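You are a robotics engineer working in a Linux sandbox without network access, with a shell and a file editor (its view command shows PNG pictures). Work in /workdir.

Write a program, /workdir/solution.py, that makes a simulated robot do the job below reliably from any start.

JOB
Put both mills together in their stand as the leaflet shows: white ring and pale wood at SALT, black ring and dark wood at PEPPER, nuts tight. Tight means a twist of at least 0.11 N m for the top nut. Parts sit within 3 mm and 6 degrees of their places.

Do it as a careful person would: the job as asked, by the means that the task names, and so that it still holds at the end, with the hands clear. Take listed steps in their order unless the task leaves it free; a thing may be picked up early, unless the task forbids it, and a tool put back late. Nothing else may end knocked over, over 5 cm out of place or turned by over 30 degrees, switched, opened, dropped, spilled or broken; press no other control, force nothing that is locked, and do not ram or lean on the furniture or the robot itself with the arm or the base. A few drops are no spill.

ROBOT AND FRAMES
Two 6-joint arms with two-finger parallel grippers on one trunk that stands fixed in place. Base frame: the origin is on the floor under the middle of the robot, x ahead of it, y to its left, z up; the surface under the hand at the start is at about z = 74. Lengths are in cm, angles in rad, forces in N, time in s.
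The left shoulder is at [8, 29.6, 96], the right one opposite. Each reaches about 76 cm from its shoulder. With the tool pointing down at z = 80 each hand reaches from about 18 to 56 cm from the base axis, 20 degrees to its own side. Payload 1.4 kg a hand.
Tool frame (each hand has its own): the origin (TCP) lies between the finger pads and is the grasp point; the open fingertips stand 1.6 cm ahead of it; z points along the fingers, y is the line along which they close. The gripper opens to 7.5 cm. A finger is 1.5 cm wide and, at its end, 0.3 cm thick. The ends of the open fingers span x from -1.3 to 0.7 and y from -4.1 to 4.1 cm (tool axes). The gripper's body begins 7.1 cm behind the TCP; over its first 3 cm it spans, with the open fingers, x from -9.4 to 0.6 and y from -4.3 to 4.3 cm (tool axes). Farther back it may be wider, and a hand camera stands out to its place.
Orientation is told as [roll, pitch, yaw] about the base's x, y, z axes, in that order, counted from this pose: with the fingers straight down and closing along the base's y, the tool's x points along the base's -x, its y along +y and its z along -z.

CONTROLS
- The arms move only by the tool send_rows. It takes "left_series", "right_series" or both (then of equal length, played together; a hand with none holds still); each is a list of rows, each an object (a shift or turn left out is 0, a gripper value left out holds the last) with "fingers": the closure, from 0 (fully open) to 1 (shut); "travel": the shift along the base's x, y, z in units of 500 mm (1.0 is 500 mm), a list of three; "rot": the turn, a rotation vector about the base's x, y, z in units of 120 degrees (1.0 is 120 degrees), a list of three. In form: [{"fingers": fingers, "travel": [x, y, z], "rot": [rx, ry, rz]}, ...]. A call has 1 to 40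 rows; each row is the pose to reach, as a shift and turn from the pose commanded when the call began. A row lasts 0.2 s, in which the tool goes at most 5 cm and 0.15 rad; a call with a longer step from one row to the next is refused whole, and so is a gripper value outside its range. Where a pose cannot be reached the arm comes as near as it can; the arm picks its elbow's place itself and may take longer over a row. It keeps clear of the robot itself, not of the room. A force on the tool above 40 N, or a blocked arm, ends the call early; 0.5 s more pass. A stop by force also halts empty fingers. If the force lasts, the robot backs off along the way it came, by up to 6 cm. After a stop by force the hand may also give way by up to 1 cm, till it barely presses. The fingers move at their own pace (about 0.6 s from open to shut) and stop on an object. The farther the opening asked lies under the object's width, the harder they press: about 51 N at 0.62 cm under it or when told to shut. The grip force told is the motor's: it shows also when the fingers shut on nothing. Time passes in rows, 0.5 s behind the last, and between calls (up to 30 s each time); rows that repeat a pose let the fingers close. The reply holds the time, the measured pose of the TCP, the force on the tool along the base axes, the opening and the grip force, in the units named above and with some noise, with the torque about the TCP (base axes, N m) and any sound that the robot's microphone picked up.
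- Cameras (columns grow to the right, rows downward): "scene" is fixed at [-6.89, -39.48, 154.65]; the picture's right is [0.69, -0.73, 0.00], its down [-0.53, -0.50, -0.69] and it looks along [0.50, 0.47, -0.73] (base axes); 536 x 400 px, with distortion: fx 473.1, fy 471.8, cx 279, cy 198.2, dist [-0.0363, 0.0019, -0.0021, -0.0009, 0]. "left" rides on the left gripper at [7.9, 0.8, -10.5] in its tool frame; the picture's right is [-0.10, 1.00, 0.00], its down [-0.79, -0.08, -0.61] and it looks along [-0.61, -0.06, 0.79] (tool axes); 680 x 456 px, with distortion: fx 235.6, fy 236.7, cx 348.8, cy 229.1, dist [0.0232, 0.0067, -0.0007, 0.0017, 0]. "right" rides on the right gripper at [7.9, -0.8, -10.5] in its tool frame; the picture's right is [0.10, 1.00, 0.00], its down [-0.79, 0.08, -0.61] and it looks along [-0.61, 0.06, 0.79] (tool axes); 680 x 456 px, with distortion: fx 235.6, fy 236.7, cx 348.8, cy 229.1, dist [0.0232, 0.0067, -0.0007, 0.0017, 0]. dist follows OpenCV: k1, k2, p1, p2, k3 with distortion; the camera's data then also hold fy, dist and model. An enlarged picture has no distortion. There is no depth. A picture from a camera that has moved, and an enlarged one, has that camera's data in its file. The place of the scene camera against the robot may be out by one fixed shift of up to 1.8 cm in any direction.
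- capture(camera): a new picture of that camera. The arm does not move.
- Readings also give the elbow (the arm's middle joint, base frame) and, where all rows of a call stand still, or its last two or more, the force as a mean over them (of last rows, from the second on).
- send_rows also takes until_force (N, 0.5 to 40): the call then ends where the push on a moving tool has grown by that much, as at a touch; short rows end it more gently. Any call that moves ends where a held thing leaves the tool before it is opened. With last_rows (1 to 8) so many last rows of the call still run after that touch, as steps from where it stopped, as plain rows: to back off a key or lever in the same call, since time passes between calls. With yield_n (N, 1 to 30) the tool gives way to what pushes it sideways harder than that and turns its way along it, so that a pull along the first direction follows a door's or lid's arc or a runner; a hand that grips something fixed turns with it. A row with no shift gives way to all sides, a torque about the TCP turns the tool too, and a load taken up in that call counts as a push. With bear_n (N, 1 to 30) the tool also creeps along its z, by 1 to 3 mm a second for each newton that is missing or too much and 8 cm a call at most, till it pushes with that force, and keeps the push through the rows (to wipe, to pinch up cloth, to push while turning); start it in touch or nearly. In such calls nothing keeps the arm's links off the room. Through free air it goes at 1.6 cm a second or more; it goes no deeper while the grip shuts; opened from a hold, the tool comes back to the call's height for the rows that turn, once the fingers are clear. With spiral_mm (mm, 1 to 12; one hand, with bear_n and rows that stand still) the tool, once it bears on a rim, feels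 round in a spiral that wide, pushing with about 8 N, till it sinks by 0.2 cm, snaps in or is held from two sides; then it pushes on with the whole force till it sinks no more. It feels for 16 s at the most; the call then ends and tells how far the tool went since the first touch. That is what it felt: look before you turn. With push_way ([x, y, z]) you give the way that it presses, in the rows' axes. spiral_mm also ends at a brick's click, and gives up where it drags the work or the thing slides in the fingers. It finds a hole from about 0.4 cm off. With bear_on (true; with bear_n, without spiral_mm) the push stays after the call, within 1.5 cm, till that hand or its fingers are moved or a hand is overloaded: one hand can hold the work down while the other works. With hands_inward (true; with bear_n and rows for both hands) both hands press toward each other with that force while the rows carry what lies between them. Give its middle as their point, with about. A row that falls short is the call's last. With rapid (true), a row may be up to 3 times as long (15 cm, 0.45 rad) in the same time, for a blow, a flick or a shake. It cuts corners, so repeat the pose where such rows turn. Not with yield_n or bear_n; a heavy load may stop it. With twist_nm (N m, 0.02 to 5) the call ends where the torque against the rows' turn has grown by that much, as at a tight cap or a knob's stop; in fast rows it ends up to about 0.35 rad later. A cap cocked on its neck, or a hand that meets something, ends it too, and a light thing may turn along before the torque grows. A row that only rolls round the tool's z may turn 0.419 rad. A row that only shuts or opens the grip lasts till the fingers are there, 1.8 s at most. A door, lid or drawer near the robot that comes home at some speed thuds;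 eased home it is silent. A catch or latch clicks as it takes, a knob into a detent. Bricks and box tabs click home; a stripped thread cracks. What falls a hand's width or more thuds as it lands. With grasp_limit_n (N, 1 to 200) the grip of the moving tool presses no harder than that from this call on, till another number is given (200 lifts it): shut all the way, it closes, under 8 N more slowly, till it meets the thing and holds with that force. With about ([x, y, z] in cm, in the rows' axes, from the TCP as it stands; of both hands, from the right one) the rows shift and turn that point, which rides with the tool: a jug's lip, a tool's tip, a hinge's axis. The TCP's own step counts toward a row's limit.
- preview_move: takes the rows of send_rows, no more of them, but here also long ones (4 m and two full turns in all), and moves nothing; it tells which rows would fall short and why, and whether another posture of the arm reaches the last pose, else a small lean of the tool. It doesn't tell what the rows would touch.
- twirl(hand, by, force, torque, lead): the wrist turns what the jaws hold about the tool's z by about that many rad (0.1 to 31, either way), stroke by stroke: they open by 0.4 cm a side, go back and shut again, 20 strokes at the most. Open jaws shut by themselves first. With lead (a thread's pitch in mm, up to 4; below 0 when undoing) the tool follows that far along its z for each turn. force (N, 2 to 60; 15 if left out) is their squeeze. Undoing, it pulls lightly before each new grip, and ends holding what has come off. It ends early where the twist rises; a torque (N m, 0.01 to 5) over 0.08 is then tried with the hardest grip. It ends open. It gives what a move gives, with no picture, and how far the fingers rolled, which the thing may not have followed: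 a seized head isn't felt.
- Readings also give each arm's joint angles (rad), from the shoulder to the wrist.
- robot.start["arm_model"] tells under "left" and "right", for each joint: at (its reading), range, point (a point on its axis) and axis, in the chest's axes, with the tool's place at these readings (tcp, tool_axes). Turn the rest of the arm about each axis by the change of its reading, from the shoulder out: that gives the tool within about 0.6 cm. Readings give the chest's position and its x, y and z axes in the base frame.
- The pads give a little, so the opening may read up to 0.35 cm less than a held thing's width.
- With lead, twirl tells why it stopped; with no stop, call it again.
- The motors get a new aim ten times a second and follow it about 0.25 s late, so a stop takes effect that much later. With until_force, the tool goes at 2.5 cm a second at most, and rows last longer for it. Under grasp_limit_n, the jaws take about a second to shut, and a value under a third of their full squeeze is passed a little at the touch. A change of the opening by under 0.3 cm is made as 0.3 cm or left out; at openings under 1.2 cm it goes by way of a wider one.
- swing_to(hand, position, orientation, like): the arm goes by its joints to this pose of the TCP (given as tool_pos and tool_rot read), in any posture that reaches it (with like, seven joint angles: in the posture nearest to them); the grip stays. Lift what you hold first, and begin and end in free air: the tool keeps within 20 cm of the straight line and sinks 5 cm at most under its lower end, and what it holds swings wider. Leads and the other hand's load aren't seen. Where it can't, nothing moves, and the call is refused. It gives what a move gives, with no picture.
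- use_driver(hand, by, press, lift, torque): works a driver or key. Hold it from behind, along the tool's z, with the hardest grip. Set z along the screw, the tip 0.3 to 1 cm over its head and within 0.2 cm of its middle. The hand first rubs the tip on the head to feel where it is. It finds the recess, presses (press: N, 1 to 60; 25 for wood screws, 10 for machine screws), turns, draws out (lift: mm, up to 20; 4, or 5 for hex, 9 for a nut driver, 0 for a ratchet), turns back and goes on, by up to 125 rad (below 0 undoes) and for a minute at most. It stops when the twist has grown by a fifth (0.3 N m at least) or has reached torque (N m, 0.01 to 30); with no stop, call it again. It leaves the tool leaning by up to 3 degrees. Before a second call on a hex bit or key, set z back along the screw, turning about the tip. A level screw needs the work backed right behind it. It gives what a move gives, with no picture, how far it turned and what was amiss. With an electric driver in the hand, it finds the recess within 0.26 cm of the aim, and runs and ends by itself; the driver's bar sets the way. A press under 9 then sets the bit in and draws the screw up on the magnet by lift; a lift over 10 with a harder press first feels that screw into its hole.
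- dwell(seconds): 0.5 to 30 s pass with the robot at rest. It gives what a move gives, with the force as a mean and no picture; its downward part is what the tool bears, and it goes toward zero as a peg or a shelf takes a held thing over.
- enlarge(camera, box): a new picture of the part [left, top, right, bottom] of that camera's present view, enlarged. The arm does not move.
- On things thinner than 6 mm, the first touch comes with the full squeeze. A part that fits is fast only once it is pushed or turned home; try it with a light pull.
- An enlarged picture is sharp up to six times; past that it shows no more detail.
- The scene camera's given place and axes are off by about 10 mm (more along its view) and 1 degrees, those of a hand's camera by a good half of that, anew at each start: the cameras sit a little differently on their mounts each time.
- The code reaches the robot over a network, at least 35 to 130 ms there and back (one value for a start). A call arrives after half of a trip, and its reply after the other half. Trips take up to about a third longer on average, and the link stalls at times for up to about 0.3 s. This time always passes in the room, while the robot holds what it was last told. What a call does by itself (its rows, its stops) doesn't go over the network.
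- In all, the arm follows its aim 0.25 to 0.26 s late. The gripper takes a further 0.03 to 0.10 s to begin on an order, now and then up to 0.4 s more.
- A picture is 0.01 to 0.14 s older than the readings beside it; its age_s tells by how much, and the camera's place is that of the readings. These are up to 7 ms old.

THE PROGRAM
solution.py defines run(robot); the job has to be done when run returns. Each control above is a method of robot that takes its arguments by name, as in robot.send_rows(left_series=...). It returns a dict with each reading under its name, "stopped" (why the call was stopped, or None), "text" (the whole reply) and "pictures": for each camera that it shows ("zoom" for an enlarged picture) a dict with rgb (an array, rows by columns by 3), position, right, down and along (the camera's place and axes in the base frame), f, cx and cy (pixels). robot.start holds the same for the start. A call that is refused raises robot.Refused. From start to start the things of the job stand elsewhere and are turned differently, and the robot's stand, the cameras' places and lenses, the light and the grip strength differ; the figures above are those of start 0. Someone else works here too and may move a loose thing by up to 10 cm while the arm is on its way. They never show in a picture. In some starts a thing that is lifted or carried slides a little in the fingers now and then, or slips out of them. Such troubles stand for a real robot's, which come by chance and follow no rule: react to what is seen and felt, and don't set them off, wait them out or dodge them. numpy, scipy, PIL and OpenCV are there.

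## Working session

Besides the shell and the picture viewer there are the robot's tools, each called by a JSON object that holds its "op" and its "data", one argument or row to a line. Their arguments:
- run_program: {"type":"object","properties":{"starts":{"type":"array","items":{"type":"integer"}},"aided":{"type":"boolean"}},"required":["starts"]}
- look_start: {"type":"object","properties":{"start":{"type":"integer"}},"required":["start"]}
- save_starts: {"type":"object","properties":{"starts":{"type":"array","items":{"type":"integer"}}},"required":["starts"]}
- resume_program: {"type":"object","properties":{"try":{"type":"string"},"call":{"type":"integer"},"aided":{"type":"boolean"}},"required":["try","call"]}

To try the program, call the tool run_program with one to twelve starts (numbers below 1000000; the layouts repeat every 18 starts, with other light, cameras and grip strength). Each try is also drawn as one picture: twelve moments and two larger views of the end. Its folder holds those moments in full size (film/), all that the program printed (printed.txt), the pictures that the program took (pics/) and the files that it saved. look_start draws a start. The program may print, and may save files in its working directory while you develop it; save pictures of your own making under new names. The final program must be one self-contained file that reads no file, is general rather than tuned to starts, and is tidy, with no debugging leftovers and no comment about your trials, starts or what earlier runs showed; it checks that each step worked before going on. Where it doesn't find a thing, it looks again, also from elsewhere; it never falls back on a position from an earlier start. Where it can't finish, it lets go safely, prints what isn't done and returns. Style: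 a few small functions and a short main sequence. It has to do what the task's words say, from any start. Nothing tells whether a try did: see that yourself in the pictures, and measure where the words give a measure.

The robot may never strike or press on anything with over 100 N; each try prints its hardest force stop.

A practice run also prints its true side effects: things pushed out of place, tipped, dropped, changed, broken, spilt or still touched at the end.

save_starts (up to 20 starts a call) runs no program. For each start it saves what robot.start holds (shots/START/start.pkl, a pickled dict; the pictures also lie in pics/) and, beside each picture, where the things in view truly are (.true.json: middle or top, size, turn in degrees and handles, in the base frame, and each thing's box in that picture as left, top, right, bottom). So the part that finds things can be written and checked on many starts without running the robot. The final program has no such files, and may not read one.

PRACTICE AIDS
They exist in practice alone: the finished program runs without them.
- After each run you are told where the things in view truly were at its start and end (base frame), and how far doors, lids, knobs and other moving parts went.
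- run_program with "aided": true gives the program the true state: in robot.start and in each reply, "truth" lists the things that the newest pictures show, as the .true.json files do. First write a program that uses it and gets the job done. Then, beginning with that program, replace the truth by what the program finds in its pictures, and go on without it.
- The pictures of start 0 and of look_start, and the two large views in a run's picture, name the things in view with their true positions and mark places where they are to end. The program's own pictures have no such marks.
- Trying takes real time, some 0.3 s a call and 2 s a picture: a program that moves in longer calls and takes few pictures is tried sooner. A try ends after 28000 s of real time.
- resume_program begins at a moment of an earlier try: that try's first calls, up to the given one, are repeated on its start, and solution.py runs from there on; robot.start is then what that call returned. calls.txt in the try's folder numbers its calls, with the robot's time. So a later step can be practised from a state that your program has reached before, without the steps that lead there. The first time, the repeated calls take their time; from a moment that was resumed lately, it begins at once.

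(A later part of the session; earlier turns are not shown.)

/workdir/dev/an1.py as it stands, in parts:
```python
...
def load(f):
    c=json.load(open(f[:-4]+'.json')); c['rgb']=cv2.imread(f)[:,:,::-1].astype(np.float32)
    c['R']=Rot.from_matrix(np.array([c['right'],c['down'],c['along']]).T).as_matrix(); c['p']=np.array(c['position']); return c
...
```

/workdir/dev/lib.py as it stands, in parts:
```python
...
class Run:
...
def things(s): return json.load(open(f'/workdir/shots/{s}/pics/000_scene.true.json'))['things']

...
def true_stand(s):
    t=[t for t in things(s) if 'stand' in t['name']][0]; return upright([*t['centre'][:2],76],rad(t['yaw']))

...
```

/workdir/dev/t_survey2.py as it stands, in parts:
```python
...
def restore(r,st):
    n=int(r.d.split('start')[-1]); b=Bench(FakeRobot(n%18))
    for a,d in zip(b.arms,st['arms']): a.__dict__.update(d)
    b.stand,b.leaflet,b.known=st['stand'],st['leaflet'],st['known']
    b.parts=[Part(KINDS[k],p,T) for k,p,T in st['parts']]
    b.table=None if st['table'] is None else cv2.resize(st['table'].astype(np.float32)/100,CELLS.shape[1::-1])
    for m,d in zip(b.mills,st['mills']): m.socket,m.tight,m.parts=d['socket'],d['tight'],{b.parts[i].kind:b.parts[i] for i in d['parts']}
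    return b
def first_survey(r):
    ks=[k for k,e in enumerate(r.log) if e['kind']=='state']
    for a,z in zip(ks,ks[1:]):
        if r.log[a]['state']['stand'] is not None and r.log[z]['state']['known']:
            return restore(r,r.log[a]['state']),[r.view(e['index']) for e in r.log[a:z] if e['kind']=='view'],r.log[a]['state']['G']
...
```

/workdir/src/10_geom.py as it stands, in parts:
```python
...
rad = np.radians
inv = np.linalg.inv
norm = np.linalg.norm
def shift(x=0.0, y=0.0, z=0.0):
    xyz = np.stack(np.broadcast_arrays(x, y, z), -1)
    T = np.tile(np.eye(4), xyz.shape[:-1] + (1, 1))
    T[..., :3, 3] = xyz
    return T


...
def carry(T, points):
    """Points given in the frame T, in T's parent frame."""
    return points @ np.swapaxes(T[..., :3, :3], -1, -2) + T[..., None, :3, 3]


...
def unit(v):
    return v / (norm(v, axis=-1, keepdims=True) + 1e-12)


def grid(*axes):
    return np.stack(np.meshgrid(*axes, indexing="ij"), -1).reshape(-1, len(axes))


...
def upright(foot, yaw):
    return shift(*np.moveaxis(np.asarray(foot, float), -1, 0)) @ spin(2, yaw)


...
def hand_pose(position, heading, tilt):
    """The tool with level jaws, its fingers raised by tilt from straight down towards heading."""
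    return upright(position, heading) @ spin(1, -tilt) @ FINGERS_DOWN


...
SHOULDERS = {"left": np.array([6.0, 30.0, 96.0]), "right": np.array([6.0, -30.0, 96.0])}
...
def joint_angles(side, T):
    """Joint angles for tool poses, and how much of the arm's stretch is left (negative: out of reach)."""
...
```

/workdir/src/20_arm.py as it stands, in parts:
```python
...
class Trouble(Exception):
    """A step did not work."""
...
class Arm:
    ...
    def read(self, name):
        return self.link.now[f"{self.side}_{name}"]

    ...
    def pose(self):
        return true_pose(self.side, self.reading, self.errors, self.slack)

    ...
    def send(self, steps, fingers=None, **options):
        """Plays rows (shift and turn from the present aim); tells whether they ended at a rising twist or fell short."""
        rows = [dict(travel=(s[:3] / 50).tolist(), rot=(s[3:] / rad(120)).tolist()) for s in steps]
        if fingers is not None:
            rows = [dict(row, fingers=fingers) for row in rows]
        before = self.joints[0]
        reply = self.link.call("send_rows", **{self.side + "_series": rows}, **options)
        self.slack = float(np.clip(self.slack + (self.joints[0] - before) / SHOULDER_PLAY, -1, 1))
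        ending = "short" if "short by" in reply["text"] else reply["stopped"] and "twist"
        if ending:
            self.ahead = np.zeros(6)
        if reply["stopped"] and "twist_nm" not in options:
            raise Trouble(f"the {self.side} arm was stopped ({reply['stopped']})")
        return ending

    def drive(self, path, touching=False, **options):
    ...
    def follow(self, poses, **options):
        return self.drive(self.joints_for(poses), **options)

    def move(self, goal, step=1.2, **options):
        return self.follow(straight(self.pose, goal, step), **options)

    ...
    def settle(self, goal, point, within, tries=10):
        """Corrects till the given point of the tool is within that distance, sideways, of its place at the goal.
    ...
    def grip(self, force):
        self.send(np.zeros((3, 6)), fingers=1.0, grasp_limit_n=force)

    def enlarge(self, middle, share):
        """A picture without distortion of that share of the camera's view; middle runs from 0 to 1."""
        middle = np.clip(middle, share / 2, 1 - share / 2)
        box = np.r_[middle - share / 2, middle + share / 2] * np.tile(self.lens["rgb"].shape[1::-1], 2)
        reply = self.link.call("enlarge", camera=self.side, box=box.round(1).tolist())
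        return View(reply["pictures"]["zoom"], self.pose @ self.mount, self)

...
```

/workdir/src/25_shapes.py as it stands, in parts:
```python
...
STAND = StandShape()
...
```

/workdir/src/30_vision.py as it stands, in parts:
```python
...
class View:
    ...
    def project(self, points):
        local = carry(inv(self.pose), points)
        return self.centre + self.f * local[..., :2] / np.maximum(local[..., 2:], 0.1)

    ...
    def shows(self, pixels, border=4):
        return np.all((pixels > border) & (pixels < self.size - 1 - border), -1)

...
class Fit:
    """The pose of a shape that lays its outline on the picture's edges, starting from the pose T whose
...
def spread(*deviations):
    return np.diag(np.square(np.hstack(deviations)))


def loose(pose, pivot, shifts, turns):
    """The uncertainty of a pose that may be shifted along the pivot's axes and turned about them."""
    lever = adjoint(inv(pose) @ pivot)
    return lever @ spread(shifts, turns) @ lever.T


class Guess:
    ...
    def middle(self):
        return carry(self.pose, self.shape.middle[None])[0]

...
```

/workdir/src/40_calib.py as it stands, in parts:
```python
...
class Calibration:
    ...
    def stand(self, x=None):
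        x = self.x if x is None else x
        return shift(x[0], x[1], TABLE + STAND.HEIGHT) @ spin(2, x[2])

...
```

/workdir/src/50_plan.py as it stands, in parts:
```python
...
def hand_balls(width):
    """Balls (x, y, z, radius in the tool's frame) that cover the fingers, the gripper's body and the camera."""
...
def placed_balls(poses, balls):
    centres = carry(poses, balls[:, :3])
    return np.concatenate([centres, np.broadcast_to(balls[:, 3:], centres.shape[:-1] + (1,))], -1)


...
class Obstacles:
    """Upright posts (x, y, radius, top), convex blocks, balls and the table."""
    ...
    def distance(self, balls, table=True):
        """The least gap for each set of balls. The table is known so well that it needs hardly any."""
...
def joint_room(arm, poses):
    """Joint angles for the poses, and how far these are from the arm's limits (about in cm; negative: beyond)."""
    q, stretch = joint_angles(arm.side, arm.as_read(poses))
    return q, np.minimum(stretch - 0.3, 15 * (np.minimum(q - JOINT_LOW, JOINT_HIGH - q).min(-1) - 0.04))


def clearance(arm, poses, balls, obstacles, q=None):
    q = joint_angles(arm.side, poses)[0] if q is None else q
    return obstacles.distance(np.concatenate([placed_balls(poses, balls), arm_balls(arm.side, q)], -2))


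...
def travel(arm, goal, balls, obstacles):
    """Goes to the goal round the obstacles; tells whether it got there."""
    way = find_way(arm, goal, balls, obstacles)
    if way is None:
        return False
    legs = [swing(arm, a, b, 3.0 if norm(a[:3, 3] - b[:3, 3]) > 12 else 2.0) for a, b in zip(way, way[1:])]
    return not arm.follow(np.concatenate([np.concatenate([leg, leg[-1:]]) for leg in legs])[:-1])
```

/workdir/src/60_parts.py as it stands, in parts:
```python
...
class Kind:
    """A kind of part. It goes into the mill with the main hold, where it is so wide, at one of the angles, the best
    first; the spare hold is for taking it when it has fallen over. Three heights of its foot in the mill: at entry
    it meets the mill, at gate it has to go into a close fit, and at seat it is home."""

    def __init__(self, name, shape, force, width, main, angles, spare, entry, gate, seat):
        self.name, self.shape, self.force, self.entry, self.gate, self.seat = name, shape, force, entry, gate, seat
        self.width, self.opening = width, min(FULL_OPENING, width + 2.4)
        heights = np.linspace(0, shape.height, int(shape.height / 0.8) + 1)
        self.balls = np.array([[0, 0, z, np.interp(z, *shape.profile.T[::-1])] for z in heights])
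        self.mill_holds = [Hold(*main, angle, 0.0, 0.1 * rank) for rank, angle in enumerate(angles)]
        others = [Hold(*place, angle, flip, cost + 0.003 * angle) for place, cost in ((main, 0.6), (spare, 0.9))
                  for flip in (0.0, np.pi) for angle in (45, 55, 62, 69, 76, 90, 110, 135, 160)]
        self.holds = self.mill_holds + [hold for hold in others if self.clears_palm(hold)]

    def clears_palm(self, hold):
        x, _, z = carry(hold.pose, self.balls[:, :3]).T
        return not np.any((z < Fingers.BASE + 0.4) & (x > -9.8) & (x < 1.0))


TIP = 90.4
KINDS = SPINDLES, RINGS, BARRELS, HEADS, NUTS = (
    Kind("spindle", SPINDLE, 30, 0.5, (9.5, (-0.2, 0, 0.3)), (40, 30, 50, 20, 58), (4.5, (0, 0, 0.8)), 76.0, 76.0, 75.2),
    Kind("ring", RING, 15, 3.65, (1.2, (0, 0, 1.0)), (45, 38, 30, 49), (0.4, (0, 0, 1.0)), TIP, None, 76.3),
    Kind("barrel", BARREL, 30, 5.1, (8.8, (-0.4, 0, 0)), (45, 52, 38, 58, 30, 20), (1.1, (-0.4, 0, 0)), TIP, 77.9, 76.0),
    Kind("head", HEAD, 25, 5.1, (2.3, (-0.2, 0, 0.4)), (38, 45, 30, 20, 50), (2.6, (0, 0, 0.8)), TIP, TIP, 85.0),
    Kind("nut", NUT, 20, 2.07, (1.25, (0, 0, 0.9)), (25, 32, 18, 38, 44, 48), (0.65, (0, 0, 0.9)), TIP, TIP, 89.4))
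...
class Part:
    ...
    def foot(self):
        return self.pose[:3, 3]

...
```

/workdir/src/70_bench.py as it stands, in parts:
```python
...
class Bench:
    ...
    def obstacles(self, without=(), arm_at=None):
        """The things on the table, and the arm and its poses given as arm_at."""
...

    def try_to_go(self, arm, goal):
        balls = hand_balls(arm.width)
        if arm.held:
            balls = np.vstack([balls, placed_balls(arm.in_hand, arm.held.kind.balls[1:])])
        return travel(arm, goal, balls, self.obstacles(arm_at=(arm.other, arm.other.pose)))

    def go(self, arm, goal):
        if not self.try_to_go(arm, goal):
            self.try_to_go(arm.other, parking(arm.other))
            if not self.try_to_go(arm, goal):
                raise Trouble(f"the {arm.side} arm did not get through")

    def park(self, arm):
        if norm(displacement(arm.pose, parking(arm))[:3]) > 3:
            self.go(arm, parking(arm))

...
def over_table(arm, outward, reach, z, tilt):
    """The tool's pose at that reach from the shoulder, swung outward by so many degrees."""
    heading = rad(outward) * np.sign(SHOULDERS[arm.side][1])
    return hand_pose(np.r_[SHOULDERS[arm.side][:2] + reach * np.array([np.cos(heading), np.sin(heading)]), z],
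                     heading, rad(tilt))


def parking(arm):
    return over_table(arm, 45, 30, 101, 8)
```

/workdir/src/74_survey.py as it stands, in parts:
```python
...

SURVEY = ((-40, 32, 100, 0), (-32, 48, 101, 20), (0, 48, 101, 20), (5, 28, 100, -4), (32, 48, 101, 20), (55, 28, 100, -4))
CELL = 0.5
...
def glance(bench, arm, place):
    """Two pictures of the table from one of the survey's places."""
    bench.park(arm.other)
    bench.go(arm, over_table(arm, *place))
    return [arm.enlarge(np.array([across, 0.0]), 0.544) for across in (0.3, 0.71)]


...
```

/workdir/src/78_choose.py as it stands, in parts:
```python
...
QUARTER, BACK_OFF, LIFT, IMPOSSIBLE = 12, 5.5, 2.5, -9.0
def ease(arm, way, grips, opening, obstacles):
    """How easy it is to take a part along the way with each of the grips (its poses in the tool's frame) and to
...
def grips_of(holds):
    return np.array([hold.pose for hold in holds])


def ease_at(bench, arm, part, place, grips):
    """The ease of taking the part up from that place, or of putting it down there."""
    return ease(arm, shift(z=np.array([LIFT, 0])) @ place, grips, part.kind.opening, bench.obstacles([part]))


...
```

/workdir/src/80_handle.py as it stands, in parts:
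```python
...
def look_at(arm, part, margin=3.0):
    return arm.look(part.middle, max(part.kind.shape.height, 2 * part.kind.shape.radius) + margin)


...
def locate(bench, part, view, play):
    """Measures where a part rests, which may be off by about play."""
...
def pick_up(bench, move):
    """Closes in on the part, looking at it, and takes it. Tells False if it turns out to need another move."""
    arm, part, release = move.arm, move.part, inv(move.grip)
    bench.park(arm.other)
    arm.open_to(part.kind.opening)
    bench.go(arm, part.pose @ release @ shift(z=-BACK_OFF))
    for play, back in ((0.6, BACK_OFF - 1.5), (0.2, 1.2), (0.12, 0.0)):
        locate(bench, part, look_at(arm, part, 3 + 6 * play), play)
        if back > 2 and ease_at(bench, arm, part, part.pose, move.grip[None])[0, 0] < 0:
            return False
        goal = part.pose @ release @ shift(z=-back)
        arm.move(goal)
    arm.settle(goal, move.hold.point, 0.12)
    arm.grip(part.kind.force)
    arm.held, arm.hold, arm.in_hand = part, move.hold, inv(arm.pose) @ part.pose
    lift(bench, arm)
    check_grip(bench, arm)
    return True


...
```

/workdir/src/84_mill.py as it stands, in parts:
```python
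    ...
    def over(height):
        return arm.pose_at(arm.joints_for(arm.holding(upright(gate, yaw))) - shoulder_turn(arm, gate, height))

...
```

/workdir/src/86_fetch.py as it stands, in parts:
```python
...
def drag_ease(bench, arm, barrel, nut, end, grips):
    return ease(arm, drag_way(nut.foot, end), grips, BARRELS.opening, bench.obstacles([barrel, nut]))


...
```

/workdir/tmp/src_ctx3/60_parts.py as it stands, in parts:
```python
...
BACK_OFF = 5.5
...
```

```bash
cd /workdir; cat > tmp/v3.py <<'E'
exec(open('/workdir/dev/lib.py').read())
r=Run(sys.argv[1]); a,z=int(sys.argv[2]),int(sys.argv[3]); on=False
for e in r.log:
    if e['kind']=='view': on=a<=e['index']<z
    if e['kind']=='call' and on:
        n=e['now']
        if 'clock' in n: print(e['n'],e['control'],n['clock'],np.round(n['right_joint angles'],3).tolist(),np.round(n['right_tool_pos'],2))
        elif e['n']<81: print(e['n'],{k:v for k,v in n.items() if k!='truth'})
import json
for i in range(a,z): 
    j=json.load(open(r.files[i][:-4]+'.json')); print(i,j.get('age_s'),np.round(j['position'],2),np.round(j['along'],3))
print(j)
E
python3 tmp/v3.py 017_start13 41 53; sed -n 76,92p runs/017_start13/calls.txt | cut -c1-200
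```

```text
77 send_rows 118.0 [-0.763, 0.166, 0.0, 1.524, 1.36, 1.583, 0.07] [ 27.23 -50.17 100.75]
78 send_rows 121.8 [0.688, 0.4, 0.0, 1.274, 1.518, 1.566, 0.028] [30.32 -9.77 99.99]
79 {'stopped': None, 'text': '1.89 times; it has an f, cx and cy of its own', '1.89 times; it has an f, cx and cy of its own': ''}
80 {'stopped': None, 'text': '1.89 times; it has an f, cx and cy of its own', '1.89 times; it has an f, cx and cy of its own': ''}
81 send_rows 124.0 [0.56, 0.892, 0.0, 0.412, 1.529, 1.566, 0.052] [ 46.27  -4.33 100.58]
84 send_rows 126.6 [0.007, 0.909, 0.0, 0.419, 1.525, 1.578, 0.058] [ 53.81 -29.57  99.61]
87 send_rows 129.1 [-0.08, 0.29, 0.0, 1.449, 1.525, 1.567, 0.059] [ 33.36 -31.87  99.81]
90 send_rows 131.9 [-0.546, 0.923, 0.0, 0.36, 1.567, 1.581, 0.065] [ 46.67 -54.63 100.39]
93 send_rows 134.6 [-0.929, 0.267, 0.0, 1.466, 1.522, 1.571, 0.082] [ 22.49 -51.47 100.07]
41 0.11 [ 16.76  47.29 110.78] [ 0.34  0.42 -0.84]
42 0.089 [ 25.07 -14.91 110.95] [ 0.41  0.4  -0.82]
43 0.103 [ 25.07 -14.9  110.95] [ 0.41  0.4  -0.82]
44 0.077 [ 37.43 -10.4  108.27] [ 0.68  0.47 -0.56]
45 0.09 [ 37.43 -10.4  108.27] [ 0.68  0.47 -0.56]
46 0.079 [ 43.25 -29.9  107.53] [ 0.81  0.02 -0.58]
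47 0.102 [ 43.25 -29.95 107.53] [ 0.81  0.02 -0.58]
48 0.091 [ 26.79 -31.64 111.31] [ 0.51 -0.02 -0.86]
49 0.105 [ 26.79 -31.64 111.32] [ 0.51 -0.02 -0.86]
50 0.084 [ 37.56 -49.2  108.18] [ 0.7  -0.41 -0.59]
51 0.088 [ 37.59 -49.23 108.24] [ 0.7  -0.41 -0.58]
52 0.077 [ 18.42 -46.13 111.51] [ 0.32 -0.41 -0.85]
{'position': [18.42, -46.13, 111.51], 'right': [0.7915, 0.6111, 0.0013], 'down': [0.5217, -0.6767, 0.5196], 'along': [0.3185, -0.4106, -0.8544], 'f': 446.2, 'cx': 597.9, 'cy': 419.6, 'age_s': 0.077}
76 116.6 s enlarge
77 118.0 s send_rows
78 121.8 s send_rows
79 121.9 s enlarge
80 122.0 s enlarge
81 124.0 s send_rows
82 124.1 s enlarge
83 124.1 s enlarge
84 126.6 s send_rows
85 126.6 s enlarge
86 126.7 s enlarge
87 129.1 s send_rows
88 129.2 s enlarge
89 129.3 s enlarge
90 131.9 s send_rows
91 131.9 s enlarge
92 132.0 s enlarge
```

```bash
cd /workdir; cat > tmp/v4.py <<'E'
__name__='x'
exec(open('/workdir/dev/t_survey2.py').read())
for d in sys.argv[1:]:
    r=Run(d); s=int(d.split('start')[-1])%18
    b,V,G=first_survey(r); G=np.r_[b.stand[:2,3]-true_stand(s)[:2,3],0]
    T=[(k.shape,upright(np.r_[t['centre'][:2],74]+G,0)) for k in KINDS for t in things(s) if k.name in t['name'] and t['tilt']<10]+[(STAND,b.stand)]
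    out=[]
    for k in range(0,len(V),2):
        E=[]
        for v in V[k:k+2]:
            for sh,P in T:
                mid=carry(P,sh.middle[None])
                if not v.shows(v.project(mid),20)[0] or norm(mid-v.eye)>50: continue
                f=Fit(v,sh,P,spread([1.]*3,.01,.01,.02),v.fingers)
                if f.quality>.7:
                    c=inv(v.pose); a,z=carry(c,mid)[0],carry(c,carry(f.pose,sh.middle[None]))[0]
                    E.append(np.degrees([np.arctan2(z[0],norm(z[1:]))-np.arctan2(a[0],norm(a[1:])),np.arctan2(z[1],z[2])-np.arctan2(a[1],a[2])]))
        q=joint_angles(V[k].side,V[k].reading)[0]
        out.append(f"{q[3]:.2f}:"+(f"{np.median(E,0)[0]:4.1f},{np.median(E,0)[1]:4.1f}" if E else '   -     '))
    print(d,'\n  ',' | '.join(out[:6]),'\n  ',' | '.join(out[6:]))
E
python3 tmp/v4.py 017_start{0,2,4,5,9,13,14}
```

```text
017_start0 
   1.48:-0.1,-0.2 | 1.55:-0.2,-0.2 | 1.54:-0.2,-0.5 | 1.51:-0.0,-0.1 | 1.54:-0.0,-0.1 | 1.50: 0.0, 0.1 
   1.40: 0.1,-0.5 | 1.38:-0.4, 4.5 | 1.38:   -      | 1.43: 0.1,-0.5 | 1.37:   -      | 1.44:   -     
017_start2 
   1.46: 0.1,-0.0 | 1.44:-0.0,-0.1 | 1.44:-0.2, 0.2 | 1.49: 0.1, 0.0 | 1.42:-0.2, 0.0 | 1.49: 0.0, 0.2 
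   1.47:-0.2,-0.2 | 1.45:-0.2,-0.0 | 1.51:-0.0, 0.2 | 1.49:-0.0,-0.2 | 1.44:   -      | 1.49:   -     
017_start4 
   1.43: 0.1,-0.5 | 1.35:-0.1,-0.2 | 1.34:-0.1, 0.2 | 1.45: 0.1,-0.3 | 1.33:-0.1, 0.2 | 1.45: 0.0, 0.2 
   1.51:-0.2,-0.1 | 1.57: 0.3,-5.2 | 1.54: 0.0, 0.7 | 1.52:-0.3, 3.4 | 1.56:   -      | 1.51:   -     
017_start5 
   1.47: 0.2,-0.0 | 1.44:-0.1, 0.1 | 1.43:-0.1, 0.4 | 1.49: 0.1, 0.1 | 1.40: 0.2, 0.4 | 1.48:-0.1, 0.7 
   1.44: 0.1,-0.2 | 1.41:-0.1, 0.1 | 1.42: 0.1, 0.4 | 1.46: 0.1,-0.1 | 1.40:   -      | 1.47:-0.2,-0.1
017_start9 
   1.50:-0.1,-0.0 | 1.55: 0.1,-0.4 | 1.54: 0.1,-0.1 | 1.51:-0.1,-0.5 | 1.54: 0.5,-3.1 | 1.52: 0.2,-0.5 
   1.47:-0.5,-0.1 | 1.39:-0.2, 0.1 | 1.42: 0.1, 0.2 | 1.49:-0.2,-0.1 | 1.41:   -      | 1.49:   -     
017_start13 
   1.45: 0.2,-0.1 | 1.40: 0.1, 0.2 | 1.40:   -      | 1.49:   -      | 1.40:   -      | 1.48:   -      
   1.52:-0.1,-0.2 | 1.53: 0.1,-1.7 | 1.52: 0.1, 0.6 | 1.53: 0.0,-0.4 | 1.58:   -      | 1.52:-0.3,-0.2
017_start14 
   1.50: 0.1,-0.0 | 1.49: 0.1, 0.2 | 1.55:-0.1,-0.0 | 1.51:-0.2, 0.0 | 1.53: 0.0, 0.3 | 1.50: 0.0, 0.1 
   1.40:-0.0,-0.1 | 1.31: 0.2,-0.1 | 1.34: 0.0, 1.3 | 1.44: 0.0,-0.1 | 1.33:   -      | 1.44: 0.0,-0.1
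```

```bash
cd /workdir; cat > tmp/v5.py <<'E'
exec(open('/workdir/dev/lib.py').read())
for z in (97,99,101):
  for tilt in (0,5,10,15,20,25,30):
    row=[]
    for reach in (22,25,28,32,36,40,44,48):
        T=hand_pose([6+reach,30,z],0.,rad(tilt)); q,st=joint_angles('left',T); cam=(T@shift(7.9,0,-10.5))[:3,3]; h=cam[2]-74
        row.append(f"{q[3]:.2f} [{cam[0]-6+h*np.tan(rad(tilt-6.5)):3.0f},{cam[0]-6+h*np.tan(rad(tilt+41)):3.0f}]")
    print(z,f'{tilt:2d}',' '.join(row))
E
python3 tmp/v5.py
```

```text
97  0 1.28 [ 10, 43] 1.28 [ 13, 46] 1.30 [ 16, 49] 1.34 [ 20, 53] 1.42 [ 24, 57] 1.55 [ 28, 61] 1.83 [ 32, 65] 1.79 [ 36, 69]
97  5 1.21 [ 12, 47] 1.20 [ 15, 50] 1.21 [ 18, 53] 1.24 [ 22, 57] 1.30 [ 26, 61] 1.40 [ 30, 65] 1.61 [ 34, 69] 1.73 [ 38, 73]
97 10 1.14 [ 14, 52] 1.12 [ 17, 55] 1.12 [ 20, 58] 1.14 [ 24, 62] 1.18 [ 28, 66] 1.25 [ 32, 70] 1.39 [ 36, 74] 1.66 [ 40, 78]
97 15 1.07 [ 16, 58] 1.04 [ 19, 61] 1.03 [ 22, 64] 1.03 [ 26, 68] 1.06 [ 30, 72] 1.12 [ 34, 76] 1.21 [ 38, 80] 1.41 [ 42, 84]
97 20 1.00 [ 18, 65] 0.96 [ 21, 68] 0.94 [ 24, 71] 0.93 [ 28, 75] 0.95 [ 32, 79] 0.99 [ 36, 83] 1.06 [ 40, 87] 1.18 [ 44, 91]
97 25 0.93 [ 20, 76] 0.88 [ 23, 79] 0.85 [ 26, 82] 0.83 [ 30, 86] 0.83 [ 34, 90] 0.86 [ 38, 94] 0.91 [ 42, 98] 1.00 [ 46,102]
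97 30 0.86 [ 22, 92] 0.80 [ 25, 95] 0.75 [ 28, 98] 0.72 [ 32,102] 0.71 [ 36,106] 0.73 [ 40,110] 0.77 [ 44,114] 0.84 [ 48,118]
99  0 1.36 [ 10, 45] 1.36 [ 13, 48] 1.38 [ 16, 51] 1.42 [ 20, 55] 1.50 [ 24, 59] 1.66 [ 28, 63] 1.86 [ 32, 67] 1.82 [ 36, 71]
99  5 1.29 [ 12, 49] 1.28 [ 15, 52] 1.29 [ 18, 55] 1.32 [ 22, 59] 1.38 [ 26, 63] 1.49 [ 30, 67] 1.80 [ 34, 71] 1.76 [ 38, 75]
99 10 1.22 [ 14, 54] 1.20 [ 17, 57] 1.20 [ 20, 60] 1.22 [ 24, 64] 1.26 [ 28, 68] 1.34 [ 32, 72] 1.50 [ 36, 76] 1.69 [ 40, 80]
99 15 1.15 [ 17, 61] 1.12 [ 20, 64] 1.11 [ 23, 67] 1.11 [ 27, 71] 1.14 [ 31, 75] 1.20 [ 35, 79] 1.31 [ 39, 83] 1.62 [ 43, 87]
99 20 1.07 [ 19, 69] 1.04 [ 22, 72] 1.02 [ 25, 75] 1.01 [ 29, 79] 1.03 [ 33, 83] 1.07 [ 37, 87] 1.15 [ 41, 91] 1.29 [ 45, 95]
99 25 1.00 [ 21, 80] 0.96 [ 24, 83] 0.93 [ 27, 86] 0.91 [ 31, 90] 0.91 [ 35, 94] 0.94 [ 39, 98] 0.99 [ 43,102] 1.09 [ 47,106]
99 30 0.93 [ 23, 97] 0.88 [ 26,100] 0.83 [ 29,103] 0.80 [ 33,107] 0.79 [ 37,111] 0.81 [ 41,115] 0.85 [ 45,119] 0.92 [ 49,123]
101  0 1.44 [ 10, 47] 1.44 [ 13, 50] 1.46 [ 16, 53] 1.51 [ 20, 57] 1.60 [ 24, 61] 1.83 [ 28, 65] 1.89 [ 32, 69] 1.85 [ 36, 73]
101  5 1.37 [ 12, 51] 1.36 [ 15, 54] 1.37 [ 18, 57] 1.40 [ 22, 61] 1.47 [ 26, 65] 1.60 [ 30, 69] 1.83 [ 34, 73] 1.79 [ 38, 77]
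101 10 1.29 [ 15, 57] 1.28 [ 18, 60] 1.28 [ 21, 63] 1.30 [ 25, 67] 1.35 [ 29, 71] 1.44 [ 33, 75] 1.67 [ 37, 79] 1.72 [ 41, 83]
101 15 1.22 [ 17, 64] 1.20 [ 20, 67] 1.19 [ 23, 70] 1.19 [ 27, 74] 1.22 [ 31, 78] 1.29 [ 35, 82] 1.42 [ 39, 86] 1.66 [ 43, 90]
101 20 1.15 [ 19, 73] 1.12 [ 22, 76] 1.10 [ 25, 79] 1.09 [ 29, 83] 1.11 [ 33, 87] 1.15 [ 37, 91] 1.24 [ 41, 95] 1.43 [ 45, 99]
101 25 1.08 [ 22, 85] 1.03 [ 25, 88] 1.00 [ 28, 91] 0.98 [ 32, 95] 0.99 [ 36, 99] 1.02 [ 40,103] 1.08 [ 44,107] 1.19 [ 48,111]
101 30 1.01 [ 24,103] 0.95 [ 27,106] 0.91 [ 30,109] 0.88 [ 34,113] 0.87 [ 38,117] 0.89 [ 42,121] 0.93 [ 46,125] 1.01 [ 50,129]
```

```bash
cd /workdir; cat > dev/moves.py <<'E'
"""which things jumped while nobody held them (aided logs)"""
import pickle,sys,numpy as np
for d in sys.argv[1:]:
    L=pickle.load(open(f'/workdir/runs/{d}/log.pkl','rb')); import json
    s=int(d.split('start')[-1])%18; T0=json.load(open(f'/workdir/shots/{s}/pics/000_scene.true.json'))['things']
    seen=[(t['name'],np.array(t['centre'])) for t in T0]; last=None
    for e in L:
        if e['kind']=='call' and 'clock' in e['now']: last=e
        if e['kind']=='view':
            for t in e['truth'] or []:
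                c=np.array(t['centre']); same=[p for n,p in seen if n==t['name']]
                if same and min(np.linalg.norm(c-p) for p in same)>1.5 and t['foot_top_z'][0]<74.3:
                    p=min(same,key=lambda p:np.linalg.norm(c-p)); print(d,'pic',e['index'],'t',last and last['now']['clock'],t['name'],p,'->',c,'tilt',t['tilt'],'d %.1f'%np.linalg.norm(c-p)); seen.append((t['name'],c))
E
python3 dev/moves.py 017_start{0,2,4,5,8,9,13,14}; grep -E "TROUBLE|PICK" runs/017_start0/log.txt runs/017_start5/log.txt | cut -c1-170
```

```text
017_start0 pic 73 t 226.3 grinding ring [32.5 -3.5 74.8] -> [30.4 -8.3 74.8] tilt 0 d 5.2
017_start0 pic 178 t 888.7 top nut [ 52.1 -22.   74.9] -> [47.6  0.2 74.9] tilt 0 d 22.7
017_start5 pic 84 t 316.6 mill barrel [49.9 39.6 78.9] -> [54.7 37.3 78.9] tilt 0 d 5.3
017_start9 pic 90 t 372.1 top nut [70.3  2.6 74.9] -> [64.6  1.2 74.9] tilt 0 d 5.9
017_start14 pic 94 t 391.4 top nut [73.7 -7.2 74.9] -> [ 69.5 -11.1  74.9] tilt 0 d 5.7
runs/017_start0/log.txt:[  93 p 53  128.6] PICK spindle left [64.61 22.91 73.87] angle 40.0 score 5.6 to None
runs/017_start0/log.txt:[ 124 p 63  172.1] PICK spindle left [33.41  9.26 73.92] angle 40.0 score 5.5 to None
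runs/017_start0/log.txt:[ 157 p 73  214.6] PICK ring left [31.53 -4.01 73.94] angle 45.0 score 5.6 to None
runs/017_start0/log.txt:[ 161 p 74  226.3] TROUBLE the ring is not where it was @ ['add_part', 'pick_up', 'locate']
runs/017_start0/log.txt:[ 206 p100  279.8] PICK ring left [29.6  -8.78 73.95] angle 45.0 score 5.6 to None
runs/017_start0/log.txt:[ 233 p106  317.9] PICK ring left [42.36 35.59 73.99] angle 45.0 score 5.5 to None
runs/017_start0/log.txt:[ 263 p112  353.6] PICK barrel left [43.04 48.89 74.04] angle 45.0 score 5.6 to None
runs/017_start0/log.txt:[ 299 p121  398.2] PICK barrel left [68.01  8.35 73.91] angle 58.0 score 4.6 to None
runs/017_start0/log.txt:[ 348 p130  457.0] PICK head right [49.37  0.09 73.95] angle 45.0 score 5.4 to None
runs/017_start0/log.txt:[ 389 p139  503.8] PICK head left [36.69 27.12 73.59] angle 38.0 score 5.6 to None
runs/017_start0/log.txt:[ 424 p148  550.2] PICK nut left [54.54 38.99 73.82] angle 25.0 score 5.6 to None
runs/017_start0/log.txt:[ 582 p174  847.0] PICK nut right [ 51.18 -22.72  73.94] angle 25.0 score 5.6 to [47.  0. 74.]
runs/017_start0/log.txt:[ 600 p178  875.7] PICK nut left [47.  0. 74.] angle 25.0 score 5.5 to None
runs/017_start5/log.txt:[  91 p 52  140.4] PICK spindle right [ 63.73 -16.56  73.95] angle 40.0 score 5.6 to None
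runs/017_start5/log.txt:[ 122 p 62  185.6] PICK spindle right [61.22 -6.   73.95] angle 40.0 score 5.6 to None
runs/017_start5/log.txt:[ 157 p 72  229.0] PICK ring right [29.34 -2.56 73.94] angle 45.0 score 5.6 to None
runs/017_start5/log.txt:[ 185 p 78  271.4] PICK ring right [29.14 12.05 74.  ] angle 45.0 score 5.6 to None
runs/017_start5/log.txt:[ 212 p 84  305.0] PICK barrel left [49.55 40.1  74.19] angle 45.0 score 5.6 to None
runs/017_start5/log.txt:[ 216 p 85  316.6] TROUBLE the barrel is not where it was @ ['add_part', 'pick_up', 'locate']
runs/017_start5/log.txt:[ 259 p111  367.6] PICK barrel left [54.72 37.62 74.22] angle 45.0 score 5.6 to None
runs/017_start5/log.txt:[ 307 p120  426.7] PICK barrel right [ 48.94 -10.56  73.86] angle 45.0 score 5.6 to None
runs/017_start5/log.txt:[ 347 p129  478.0] PICK head left [64.54  9.01 73.92] angle 38.0 score 5.5 to None
runs/017_start5/log.txt:[ 380 p138  522.4] PICK head left [49.94 30.07 73.77] angle 38.0 score 5.6 to None
runs/017_start5/log.txt:[ 416 p147  568.7] PICK nut left [60.2  32.14 73.93] angle 32.0 score 5.5 to None
runs/017_start5/log.txt:[ 587 p174  890.6] PICK nut right [ 47.16 -36.05  73.95] angle 25.0 score 5.6 to None
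```

```bash
cd /workdir; cat > tmp/v6.py <<'E'
__name__='x'
exec(open('/workdir/dev/t_survey2.py').read())
r=Run('017_start13'); st=[e for e in r.log if e['kind']=='state'][-1]['state']; b=restore(r,st)
print([(p.kind.name,p.foot.round(1)) for p in b.parts]); print(b.leaflet)
nut=max(b.loose(NUTS),key=lambda p:p.foot[0]); nut.pose[:3,3]=[78.5,-18.5,74]
grips=grips_of(BARRELS.holds)
print([(int(np.degrees(np.arccos(-h.pose[2,2]))),round(h.cost,1)) for h in BARRELS.holds])
for barrel in b.loose(BARRELS):
    print(barrel.foot,[ease_at(b,a,barrel,barrel.pose,grips).max(1).round(1) for a in b.arms])
barrel=b.loose(BARRELS)[0]
for a in b.arms: print('over nut',a.side,ease(a,shift(z=np.array([3,0.]))@nut.pose,grips,7.5,b.obstacles([barrel,nut])).max(1).round(1))
for length, heading in grid([7, 10, 13], rad(np.arange(120, 241, 15))):
    end = nut.foot + length * np.array([np.cos(heading), np.sin(heading), 0])
    short = shift(*(end + unit(nut.foot - end) * 2.5))
    track = placed_balls(shift(*np.linspace(nut.foot, end, 8).T), BARRELS.balls)
    print(length,np.degrees(heading).round(),[round(ease_at(b, arm, nut, short, grips_of(NUTS.mill_holds)).max(),1) for arm in b.arms],b.obstacles([barrel, nut]).distance(track, table=False).min().round(1),[drag_ease(b, arm, barrel, nut, end, grips).max().round(1) for arm in b.arms])
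E
python3 tmp/v6.py 2>&1 | sed 's/np.float64//g'
```

```text
[('spindle', array([ 49.3, -28.7,  75.2])), ('ring', array([ 49.3, -28.7,  76.3])), ('spindle', array([ 42.7, -19.1,  75.2])), ('ring', array([ 42.7, -19.1,  76.3])), ('nut', array([ 46.8, -63.2,  73.9])), ('head', array([57.3, -9.3, 73.9])), ('head', array([ 41.7, -49.9,  74. ])), ('barrel', array([ 67.4, -18.7,  74.2])), ('nut', array([ 78.8, -18.6,  74. ])), ('barrel', array([ 14.3, -62. ,  76.5]))]
[[  0.78  -0.63   0.    99.18]
 [  0.63   0.78   0.    28.77]
 [  0.     0.     1.   101.  ]
 [ -0.78   0.63  -0.   -79.18]
 [ -0.63  -0.78  -0.    14.23]
 [ -0.    -0.    -1.   -73.  ]
 [ -0.7    0.57   0.42 -40.45]]
[(45, 0.0), (52, 0.1), (38, 0.2), (58, 0.3), (29, 0.4), (20, 0.5), (45, 0.7), (55, 0.8), (62, 0.8), (69, 0.8), (76, 0.8), (90, 0.9), (110, 0.9), (135, 1.0), (160, 1.1), (45, 0.7), (55, 0.8), (62, 0.8), (69, 0.8), (76, 0.8), (90, 0.9), (110, 0.9), (55, 1.1), (62, 1.1), (69, 1.1), (76, 1.1), (90, 1.2), (110, 1.2), (135, 1.3), (160, 1.4), (45, 1.0), (55, 1.1), (62, 1.1), (69, 1.1), (76, 1.1), (90, 1.2), (110, 1.2), (135, 1.3), (160, 1.4)]
[ 67.37 -18.65  74.16] [array([-9., -9., -9., -9., -9., -9., -9., -9., -9., -9., -9., -9., -9., -9., -9., -9., -9., -9., -9., -9., -9., -9., -9., -9., -9., -9., -9., -9., -9., -9., -9., -9., -9., -9., -9., -9., -9., -9., -9.]), array([ 4.7,  4.7,  4.2,  4.7, -9. , -9. ,  4.7,  4.7,  4.7,  4.1,  3.7, -9. , -9. , -9. , -9. , -9. , -9. , -9. , -9. , -9. , -9. , -9. , -9. , -9. , -9. , -9. , -9. , -9. , -9. , -9. , -9. , -9. , -9. , -9. , -9. ,
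       -9. , -9. , -9. , -9. ])]
[ 14.27 -61.98  76.46] [array([-9., -9., -9., -9., -9., -9., -9., -9., -9., -9., -9., -9., -9., -9., -9., -9., -9., -9., -9., -9., -9., -9., -9., -9., -9., -9., -9., -9., -9., -9., -9., -9., -9., -9., -9., -9., -9., -9., -9.]), array([-9. , -9. , -9. , -9. , -9. , -9. , -9. , -9. , -9. , -9. , -9. , -9. , -9. , -9. , -9. , -9. , -9. , -9. , -9. , -9. , -9. ,  3.6, -9. , -9. , -9. , -9. , -9. , -9. , -9. , -9. , -9. , -9. , -9. , -9. ,  3. ,
        4.7,  4.7, -9. , -9. ])]
over nut left [-9. -9. -9. -9. -9. -9. -9. -9. -9. -9. -9. -9. -9. -9. -9. -9. -9. -9. -9. -9. -9. -9. -9. -9. -9. -9. -9. -9. -9. -9. -9. -9. -9. -9. -9. -9. -9. -9. -9.]
over nut right [-9.  -9.  -9.  -9.  -9.  -9.  -9.  -9.  -9.   4.1  4.5 -9.  -9.  -9.  -9.  -9.  -9.  -9.  -9.  -9.  -9.  -9.  -9.  -9.  -9.  -9.  -9.  -9.  -9.  -9.  -9.  -9.  -9.  -9.  -9.  -9.  -9.  -9.  -9. ]
7.0 120.0 [(-9.0), (-9.0)] 3.8 [(-9.0), (4.1)]
7.0 135.0 [(-9.0), (-9.0)] 3.8 [(-9.0), (4.1)]
7.0 150.0 [(-9.0), (-9.0)] 3.8 [(-9.0), (4.1)]
7.0 165.0 [(-9.0), (-9.0)] 3.8 [(-9.0), (4.1)]
7.0 180.0 [(-9.0), (-9.0)] 3.8 [(-9.0), (4.2)]
7.0 195.0 [(-9.0), (-9.0)] 3.8 [(-9.0), (4.1)]
7.0 210.0 [(-9.0), (-9.0)] 3.8 [(-9.0), (3.8)]
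7.0 225.0 [(-9.0), (-9.0)] 3.8 [(-9.0), (3.7)]
7.0 240.0 [(-9.0), (-9.0)] 2.8 [(-9.0), (4.1)]
10.0 120.0 [(-9.0), (-9.0)] 3.8 [(-9.0), (2.9)]
10.0 135.0 [(-9.0), (-9.0)] 3.8 [(-9.0), (2.9)]
10.0 150.0 [(-9.0), (-9.0)] 3.8 [(-9.0), (4.1)]
10.0 165.0 [(-9.0), (-9.0)] 3.8 [(-9.0), (4.1)]
10.0 180.0 [(-9.0), (-9.0)] 3.8 [(-9.0), (3.1)]
10.0 195.0 [(-9.0), (-9.0)] 3.8 [(-9.0), (2.9)]
10.0 210.0 [(-9.0), (-9.0)] 3.8 [(-9.0), (3.3)]
10.0 225.0 [(-9.0), (-9.0)] 3.8 [(-9.0), (2.1)]
10.0 240.0 [(-9.0), (-9.0)] 2.3 [(-9.0), (2.5)]
13.0 120.0 [(-9.0), (-9.0)] 3.8 [(-9.0), (-9.0)]
13.0 135.0 [(-9.0), (-9.0)] 3.8 [(-9.0), (-9.0)]
13.0 150.0 [(-9.0), (-9.0)] 3.8 [(-9.0), (3.8)]
13.0 165.0 [(-9.0), (-9.0)] 3.8 [(-9.0), (2.6)]
13.0 180.0 [(-9.0), (-9.0)] 3.8 [(-9.0), (2.5)]
13.0 195.0 [(-9.0), (-9.0)] 3.8 [(-9.0), (2.5)]
13.0 210.0 [(-9.0), (-9.0)] 3.8 [(-9.0), (-9.0)]
13.0 225.0 [(-9.0), (3.1)] 3.8 [(-9.0), (2.1)]
13.0 240.0 [(-9.0), (2.4)] 1.8 [(-9.0), (3.0)]
```

```bash
cd /workdir; cat > tmp/v7.py <<'E'
__name__='x'
exec(open('/workdir/dev/t_survey2.py').read())
none=Obstacles([],[],[])
for d in ('017_start4','017_start13','017_start0'):
  r=Run(d); st=[e for e in r.log if e['kind']=='state'][-1]['state']; b=restore(r,st)
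  for arm in b.arms:
    out=[]
    for k in KINDS:
        best=None
        for R in np.arange(60,82,0.25):
            P=shift(*(SHOULDERS[arm.side][:2]+[R,0]),74); t=ease(arm,shift(z=np.array([LIFT,0]))@P,grips_of(k.holds),k.opening,none).max(1)
            if t.max()>0: h=k.holds[t.argmax()]; best=(R,int(np.degrees(np.arccos(-h.pose[2,2]))),round(h.cost,1))
        out.append((k.name,best))
    print(d,arm.side,out)
E
python3 tmp/v7.py 2>&1 | sed 's/np.float64//g'; python3 - <<'E'
import json,numpy as np
R={}
for s in range(18):
    for t in json.load(open(f'/workdir/shots/{s}/pics/000_scene.true.json'))['things']:
        R.setdefault(t['name'],[]).append(round(min(np.hypot(t['centre'][0]-6,t['centre'][1]-y) for y in (30,-30)),1))
for k,v in R.items(): print(k,len(v),sorted(map(float,v))[:2],sorted(map(float,v))[-8:])
E
```

```text
017_start4 left [('spindle', ((76.5), 76, 0.8)), ('ring', ((69.75), 49, 0.3)), ('barrel', ((76.0), 76, 0.8)), ('head', ((71.5), 55, 1.1)), ('nut', ((69.25), 48, 0.5))]
017_start4 right [('spindle', ((75.0), 76, 0.8)), ('ring', ((68.5), 49, 0.3)), ('barrel', ((74.75), 76, 0.8)), ('head', ((70.25), 55, 1.1)), ('nut', ((68.0), 48, 0.5))]
017_start13 left [('spindle', ((76.0), 76, 0.8)), ('ring', ((69.5), 49, 0.3)), ('barrel', ((75.75), 76, 0.8)), ('head', ((71.25), 55, 1.1)), ('nut', ((69.0), 48, 0.5))]
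017_start13 right [('spindle', ((75.0), 76, 0.8)), ('ring', ((68.5), 49, 0.3)), ('barrel', ((74.75), 76, 0.8)), ('head', ((70.25), 55, 1.1)), ('nut', ((68.0), 48, 0.5))]
017_start0 left [('spindle', ((74.75), 76, 0.8)), ('ring', ((68.0), 49, 0.3)), ('barrel', ((74.5), 76, 0.8)), ('head', ((69.75), 55, 1.1)), ('nut', ((67.5), 48, 0.5))]
017_start0 right [('spindle', ((76.25), 76, 0.8)), ('ring', ((69.5), 49, 0.3)), ('barrel', ((76.0), 76, 0.8)), ('head', ((71.5), 55, 1.1)), ('nut', ((69.25), 48, 0.5))]
mill stand 18 [40.7, 41.4] [51.8, 53.2, 53.8, 54.2, 54.4, 55.5, 56.4, 59.8]
mill spindle 36 [22.4, 25.1] [59.9, 60.4, 62.6, 63.9, 64.6, 65.7, 65.7, 65.8]
grinding ring 36 [24.7, 25.9] [45.9, 46.3, 46.3, 48.6, 49.8, 50.1, 51.6, 53.5]
mill barrel 36 [27.8, 32.4] [61.9, 62.5, 63.4, 64.5, 65.2, 65.6, 66.2, 67.3]
mill head 36 [30.2, 31.3] [54.9, 58.0, 62.0, 62.4, 64.8, 65.9, 66.3, 69.8]
top nut 36 [38.4, 38.8] [62.7, 64.8, 65.1, 65.8, 69.9, 71.4, 73.1, 73.7]
mills leaflet 1 [70.7] [70.7]
```

```bash
cd /workdir; python3 - <<'E'
def sub(p,*pairs):
    s=open('src/'+p).read()
    for a,b in pairs:
        assert s.count(a)==1,(p,a,s.count(a))
        s=s.replace(a,b)
    open('src/'+p,'w').write(s)

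sub('20_arm.py',
('''        ending = "short" if "short by" in reply["text"] else reply["stopped"] and "twist"
        if ending:
            self.ahead = np.zeros(6)
        if reply["stopped"] and "twist_nm" not in options:
            raise Trouble(f"the {self.side} arm was stopped ({reply['stopped']})")
        return ending
''','''        stop = reply["stopped"] or ""
        ending = "twist" if "torque grew" in stop else "short" if "short by" in reply["text"] else None
        if ending or stop:
            self.ahead = np.zeros(6)
        if stop and ending != "twist":
            raise Trouble(f"the {self.side} arm was stopped ({stop})")
        return ending
'''))
sub('50_plan.py',
('''    return not arm.follow(np.concatenate([np.concatenate([leg, leg[-1:]]) for leg in legs])[:-1])''',
 '''    return not arm.follow(np.concatenate([np.concatenate([leg, leg[-1:]]) for leg in legs]))'''))
sub('60_parts.py',
('(45, 55, 62, 69, 76, 90, 110, 135, 160)','(45, 52, 60, 68, 76, 90, 110, 135, 160)'),
('(2.6, (0, 0, 0.8)), TIP, TIP, 85.0)','(3.3, (0, 0, 1.1)), TIP, TIP, 85.0)'),
('''the spare hold is for taking it when it has fallen over.''','''the spare hold is for a part that lies or is far away.'''))
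sub('70_bench.py',
('over_table(arm, 45, 30, 101, 8)','over_table(arm, 45, 30, 101, 12)'),
('''    def try_to_go(self, arm, goal):
''','''    def is_free(self, arm, pose):
        """Whether the empty hand can be at that pose."""
        q, room = joint_room(arm, pose)
        return room > 0.3 and clearance(arm, pose, hand_balls(arm.width), self.obstacles(), q) > 1.5

    def try_to_go(self, arm, goal):
'''))
sub('74_survey.py',
('SURVEY = ((-40, 32, 100, 0), (-32, 48, 101, 20), (0, 48, 101, 20), (5, 28, 100, -4), (32, 48, 101, 20), (55, 28, 100, -4))',
 'SURVEY = ((-40, 30, 99, 5), (-32, 45, 99, 20), (0, 45, 99, 20), (5, 26, 99, 4), (32, 45, 99, 20), (55, 26, 99, 4))'),
('''    bench.park(arm.other)
    bench.go(arm, over_table(arm, *place))
    return [arm.enlarge(np.array([across, 0.0]), 0.544) for across in (0.3, 0.71)]
''','''    bench.park(arm.other)
    there = bench.try_to_go(arm, over_table(arm, *place))
    return [arm.enlarge(np.array([across, 0.0]), 0.544) for across in (0.3, 0.71) if there]
'''))
sub('80_handle.py',
('''    bench.go(arm, part.pose @ release @ shift(z=-BACK_OFF))
    for play, back in ((0.6, BACK_OFF - 1.5), (0.2, 1.2), (0.12, 0.0)):
        locate(bench, part, look_at(arm, part, 3 + 6 * play), play)
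        if back > 2 and ease_at(bench, arm, part, part.pose, move.grip[None])[0, 0] < 0:
            return False
        goal = part.pose @ release @ shift(z=-back)
        arm.move(goal)
    arm.settle(goal, move.hold.point, 0.12)
''','''    for back, play in ((14, 0.8), (BACK_OFF, 0.5), (4.0, 0.2), (1.2, 0.12)):
        goal = part.pose @ release @ shift(z=-back)
        if back < BACK_OFF:
            arm.move(goal)
        elif back == BACK_OFF or bench.is_free(arm, goal):
            bench.go(arm, goal)
        else:
            continue
        locate(bench, part, look_at(arm, part, 3 + 6 * play), play)
        if back >= BACK_OFF and ease_at(bench, arm, part, part.pose, move.grip[None])[0, 0] < 0:
            return False
    arm.move(part.pose @ release)
    arm.settle(part.pose @ release, move.hold.point, 0.12)
'''))
E
cat runs/017_start0/printed.txt | tail -5; python3 - <<'E'
import pickle
L=pickle.load(open('/workdir/runs/017_start0/log.pkl','rb'))
for e in L:
    if e['kind']=='call' and e['now']['stopped']: print(repr(e['now']['stopped'])); print(e['now']['text'][:600]); break
for e in L:
    if e['kind']=='call' and 'short by' in e['now']['text']: print(repr(e['now']['stopped'])); print(e['now']['text'][:400]); break
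E
```

```text
Looking again: the ring is not where it was.
The salt mill is together and tight.
The pepper mill is together and tight.
'stopped in row 16 (left hand): the torque grew by the amount asked; the commanded pose is now the measured one'
clock: 843.5
left_tool_pos: [54.1, 11.88, 91.32]
left_tool_rot: [-0.009, -0.581, -1.025]
left_ft_force: [4.7, -0.1, 2.1]
left_ft_torque: [0.01, 0.05, -0.03]
left_width: 2.02
left_gripper_force: 26.2
left_joint angles: [0.286, 0.698, 0.0, 1.189, 0.808, 1.185, -0.653]
left_elbow: [24.2, 24.61, 116.2]
right_tool_pos: [27.85, -51.87, 101.07]
right_tool_rot: [0.033, -0.195, -0.848]
right_ft_force: [0.4, -0.1, -0.1]
right_ft_torque: [0.03, -0.02, 0.01]
right_width: 7.48
right_gripper_force: 0.1
right_joint angles: [-0.805, 0.134, 0.0, 1.545, 1.265, 1.546, 0.042]
right_elbow: [9.8, -33.99, 122.21]
le
None
clock: 237.3
left_tool_pos: [42.61, 5.71, 101.21]
left_tool_rot: [-0.042, -0.218, -0.651]
left_ft_force: [-3.4, 3.6, -1.8]
left_ft_torque: [-0.01, -0.02, -0.01]
left_width: 6.09
left_gripper_force: 0.0
left_joint angles: [0.571, 0.756, 0.0, 0.63, 1.541, 1.511, -0.079]
left_elbow: [22.9, 19.09, 115.2]
left hand out of reach, approached as far as the arm can: row 6 (row 6: joint 4 at its end (1 is a
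```

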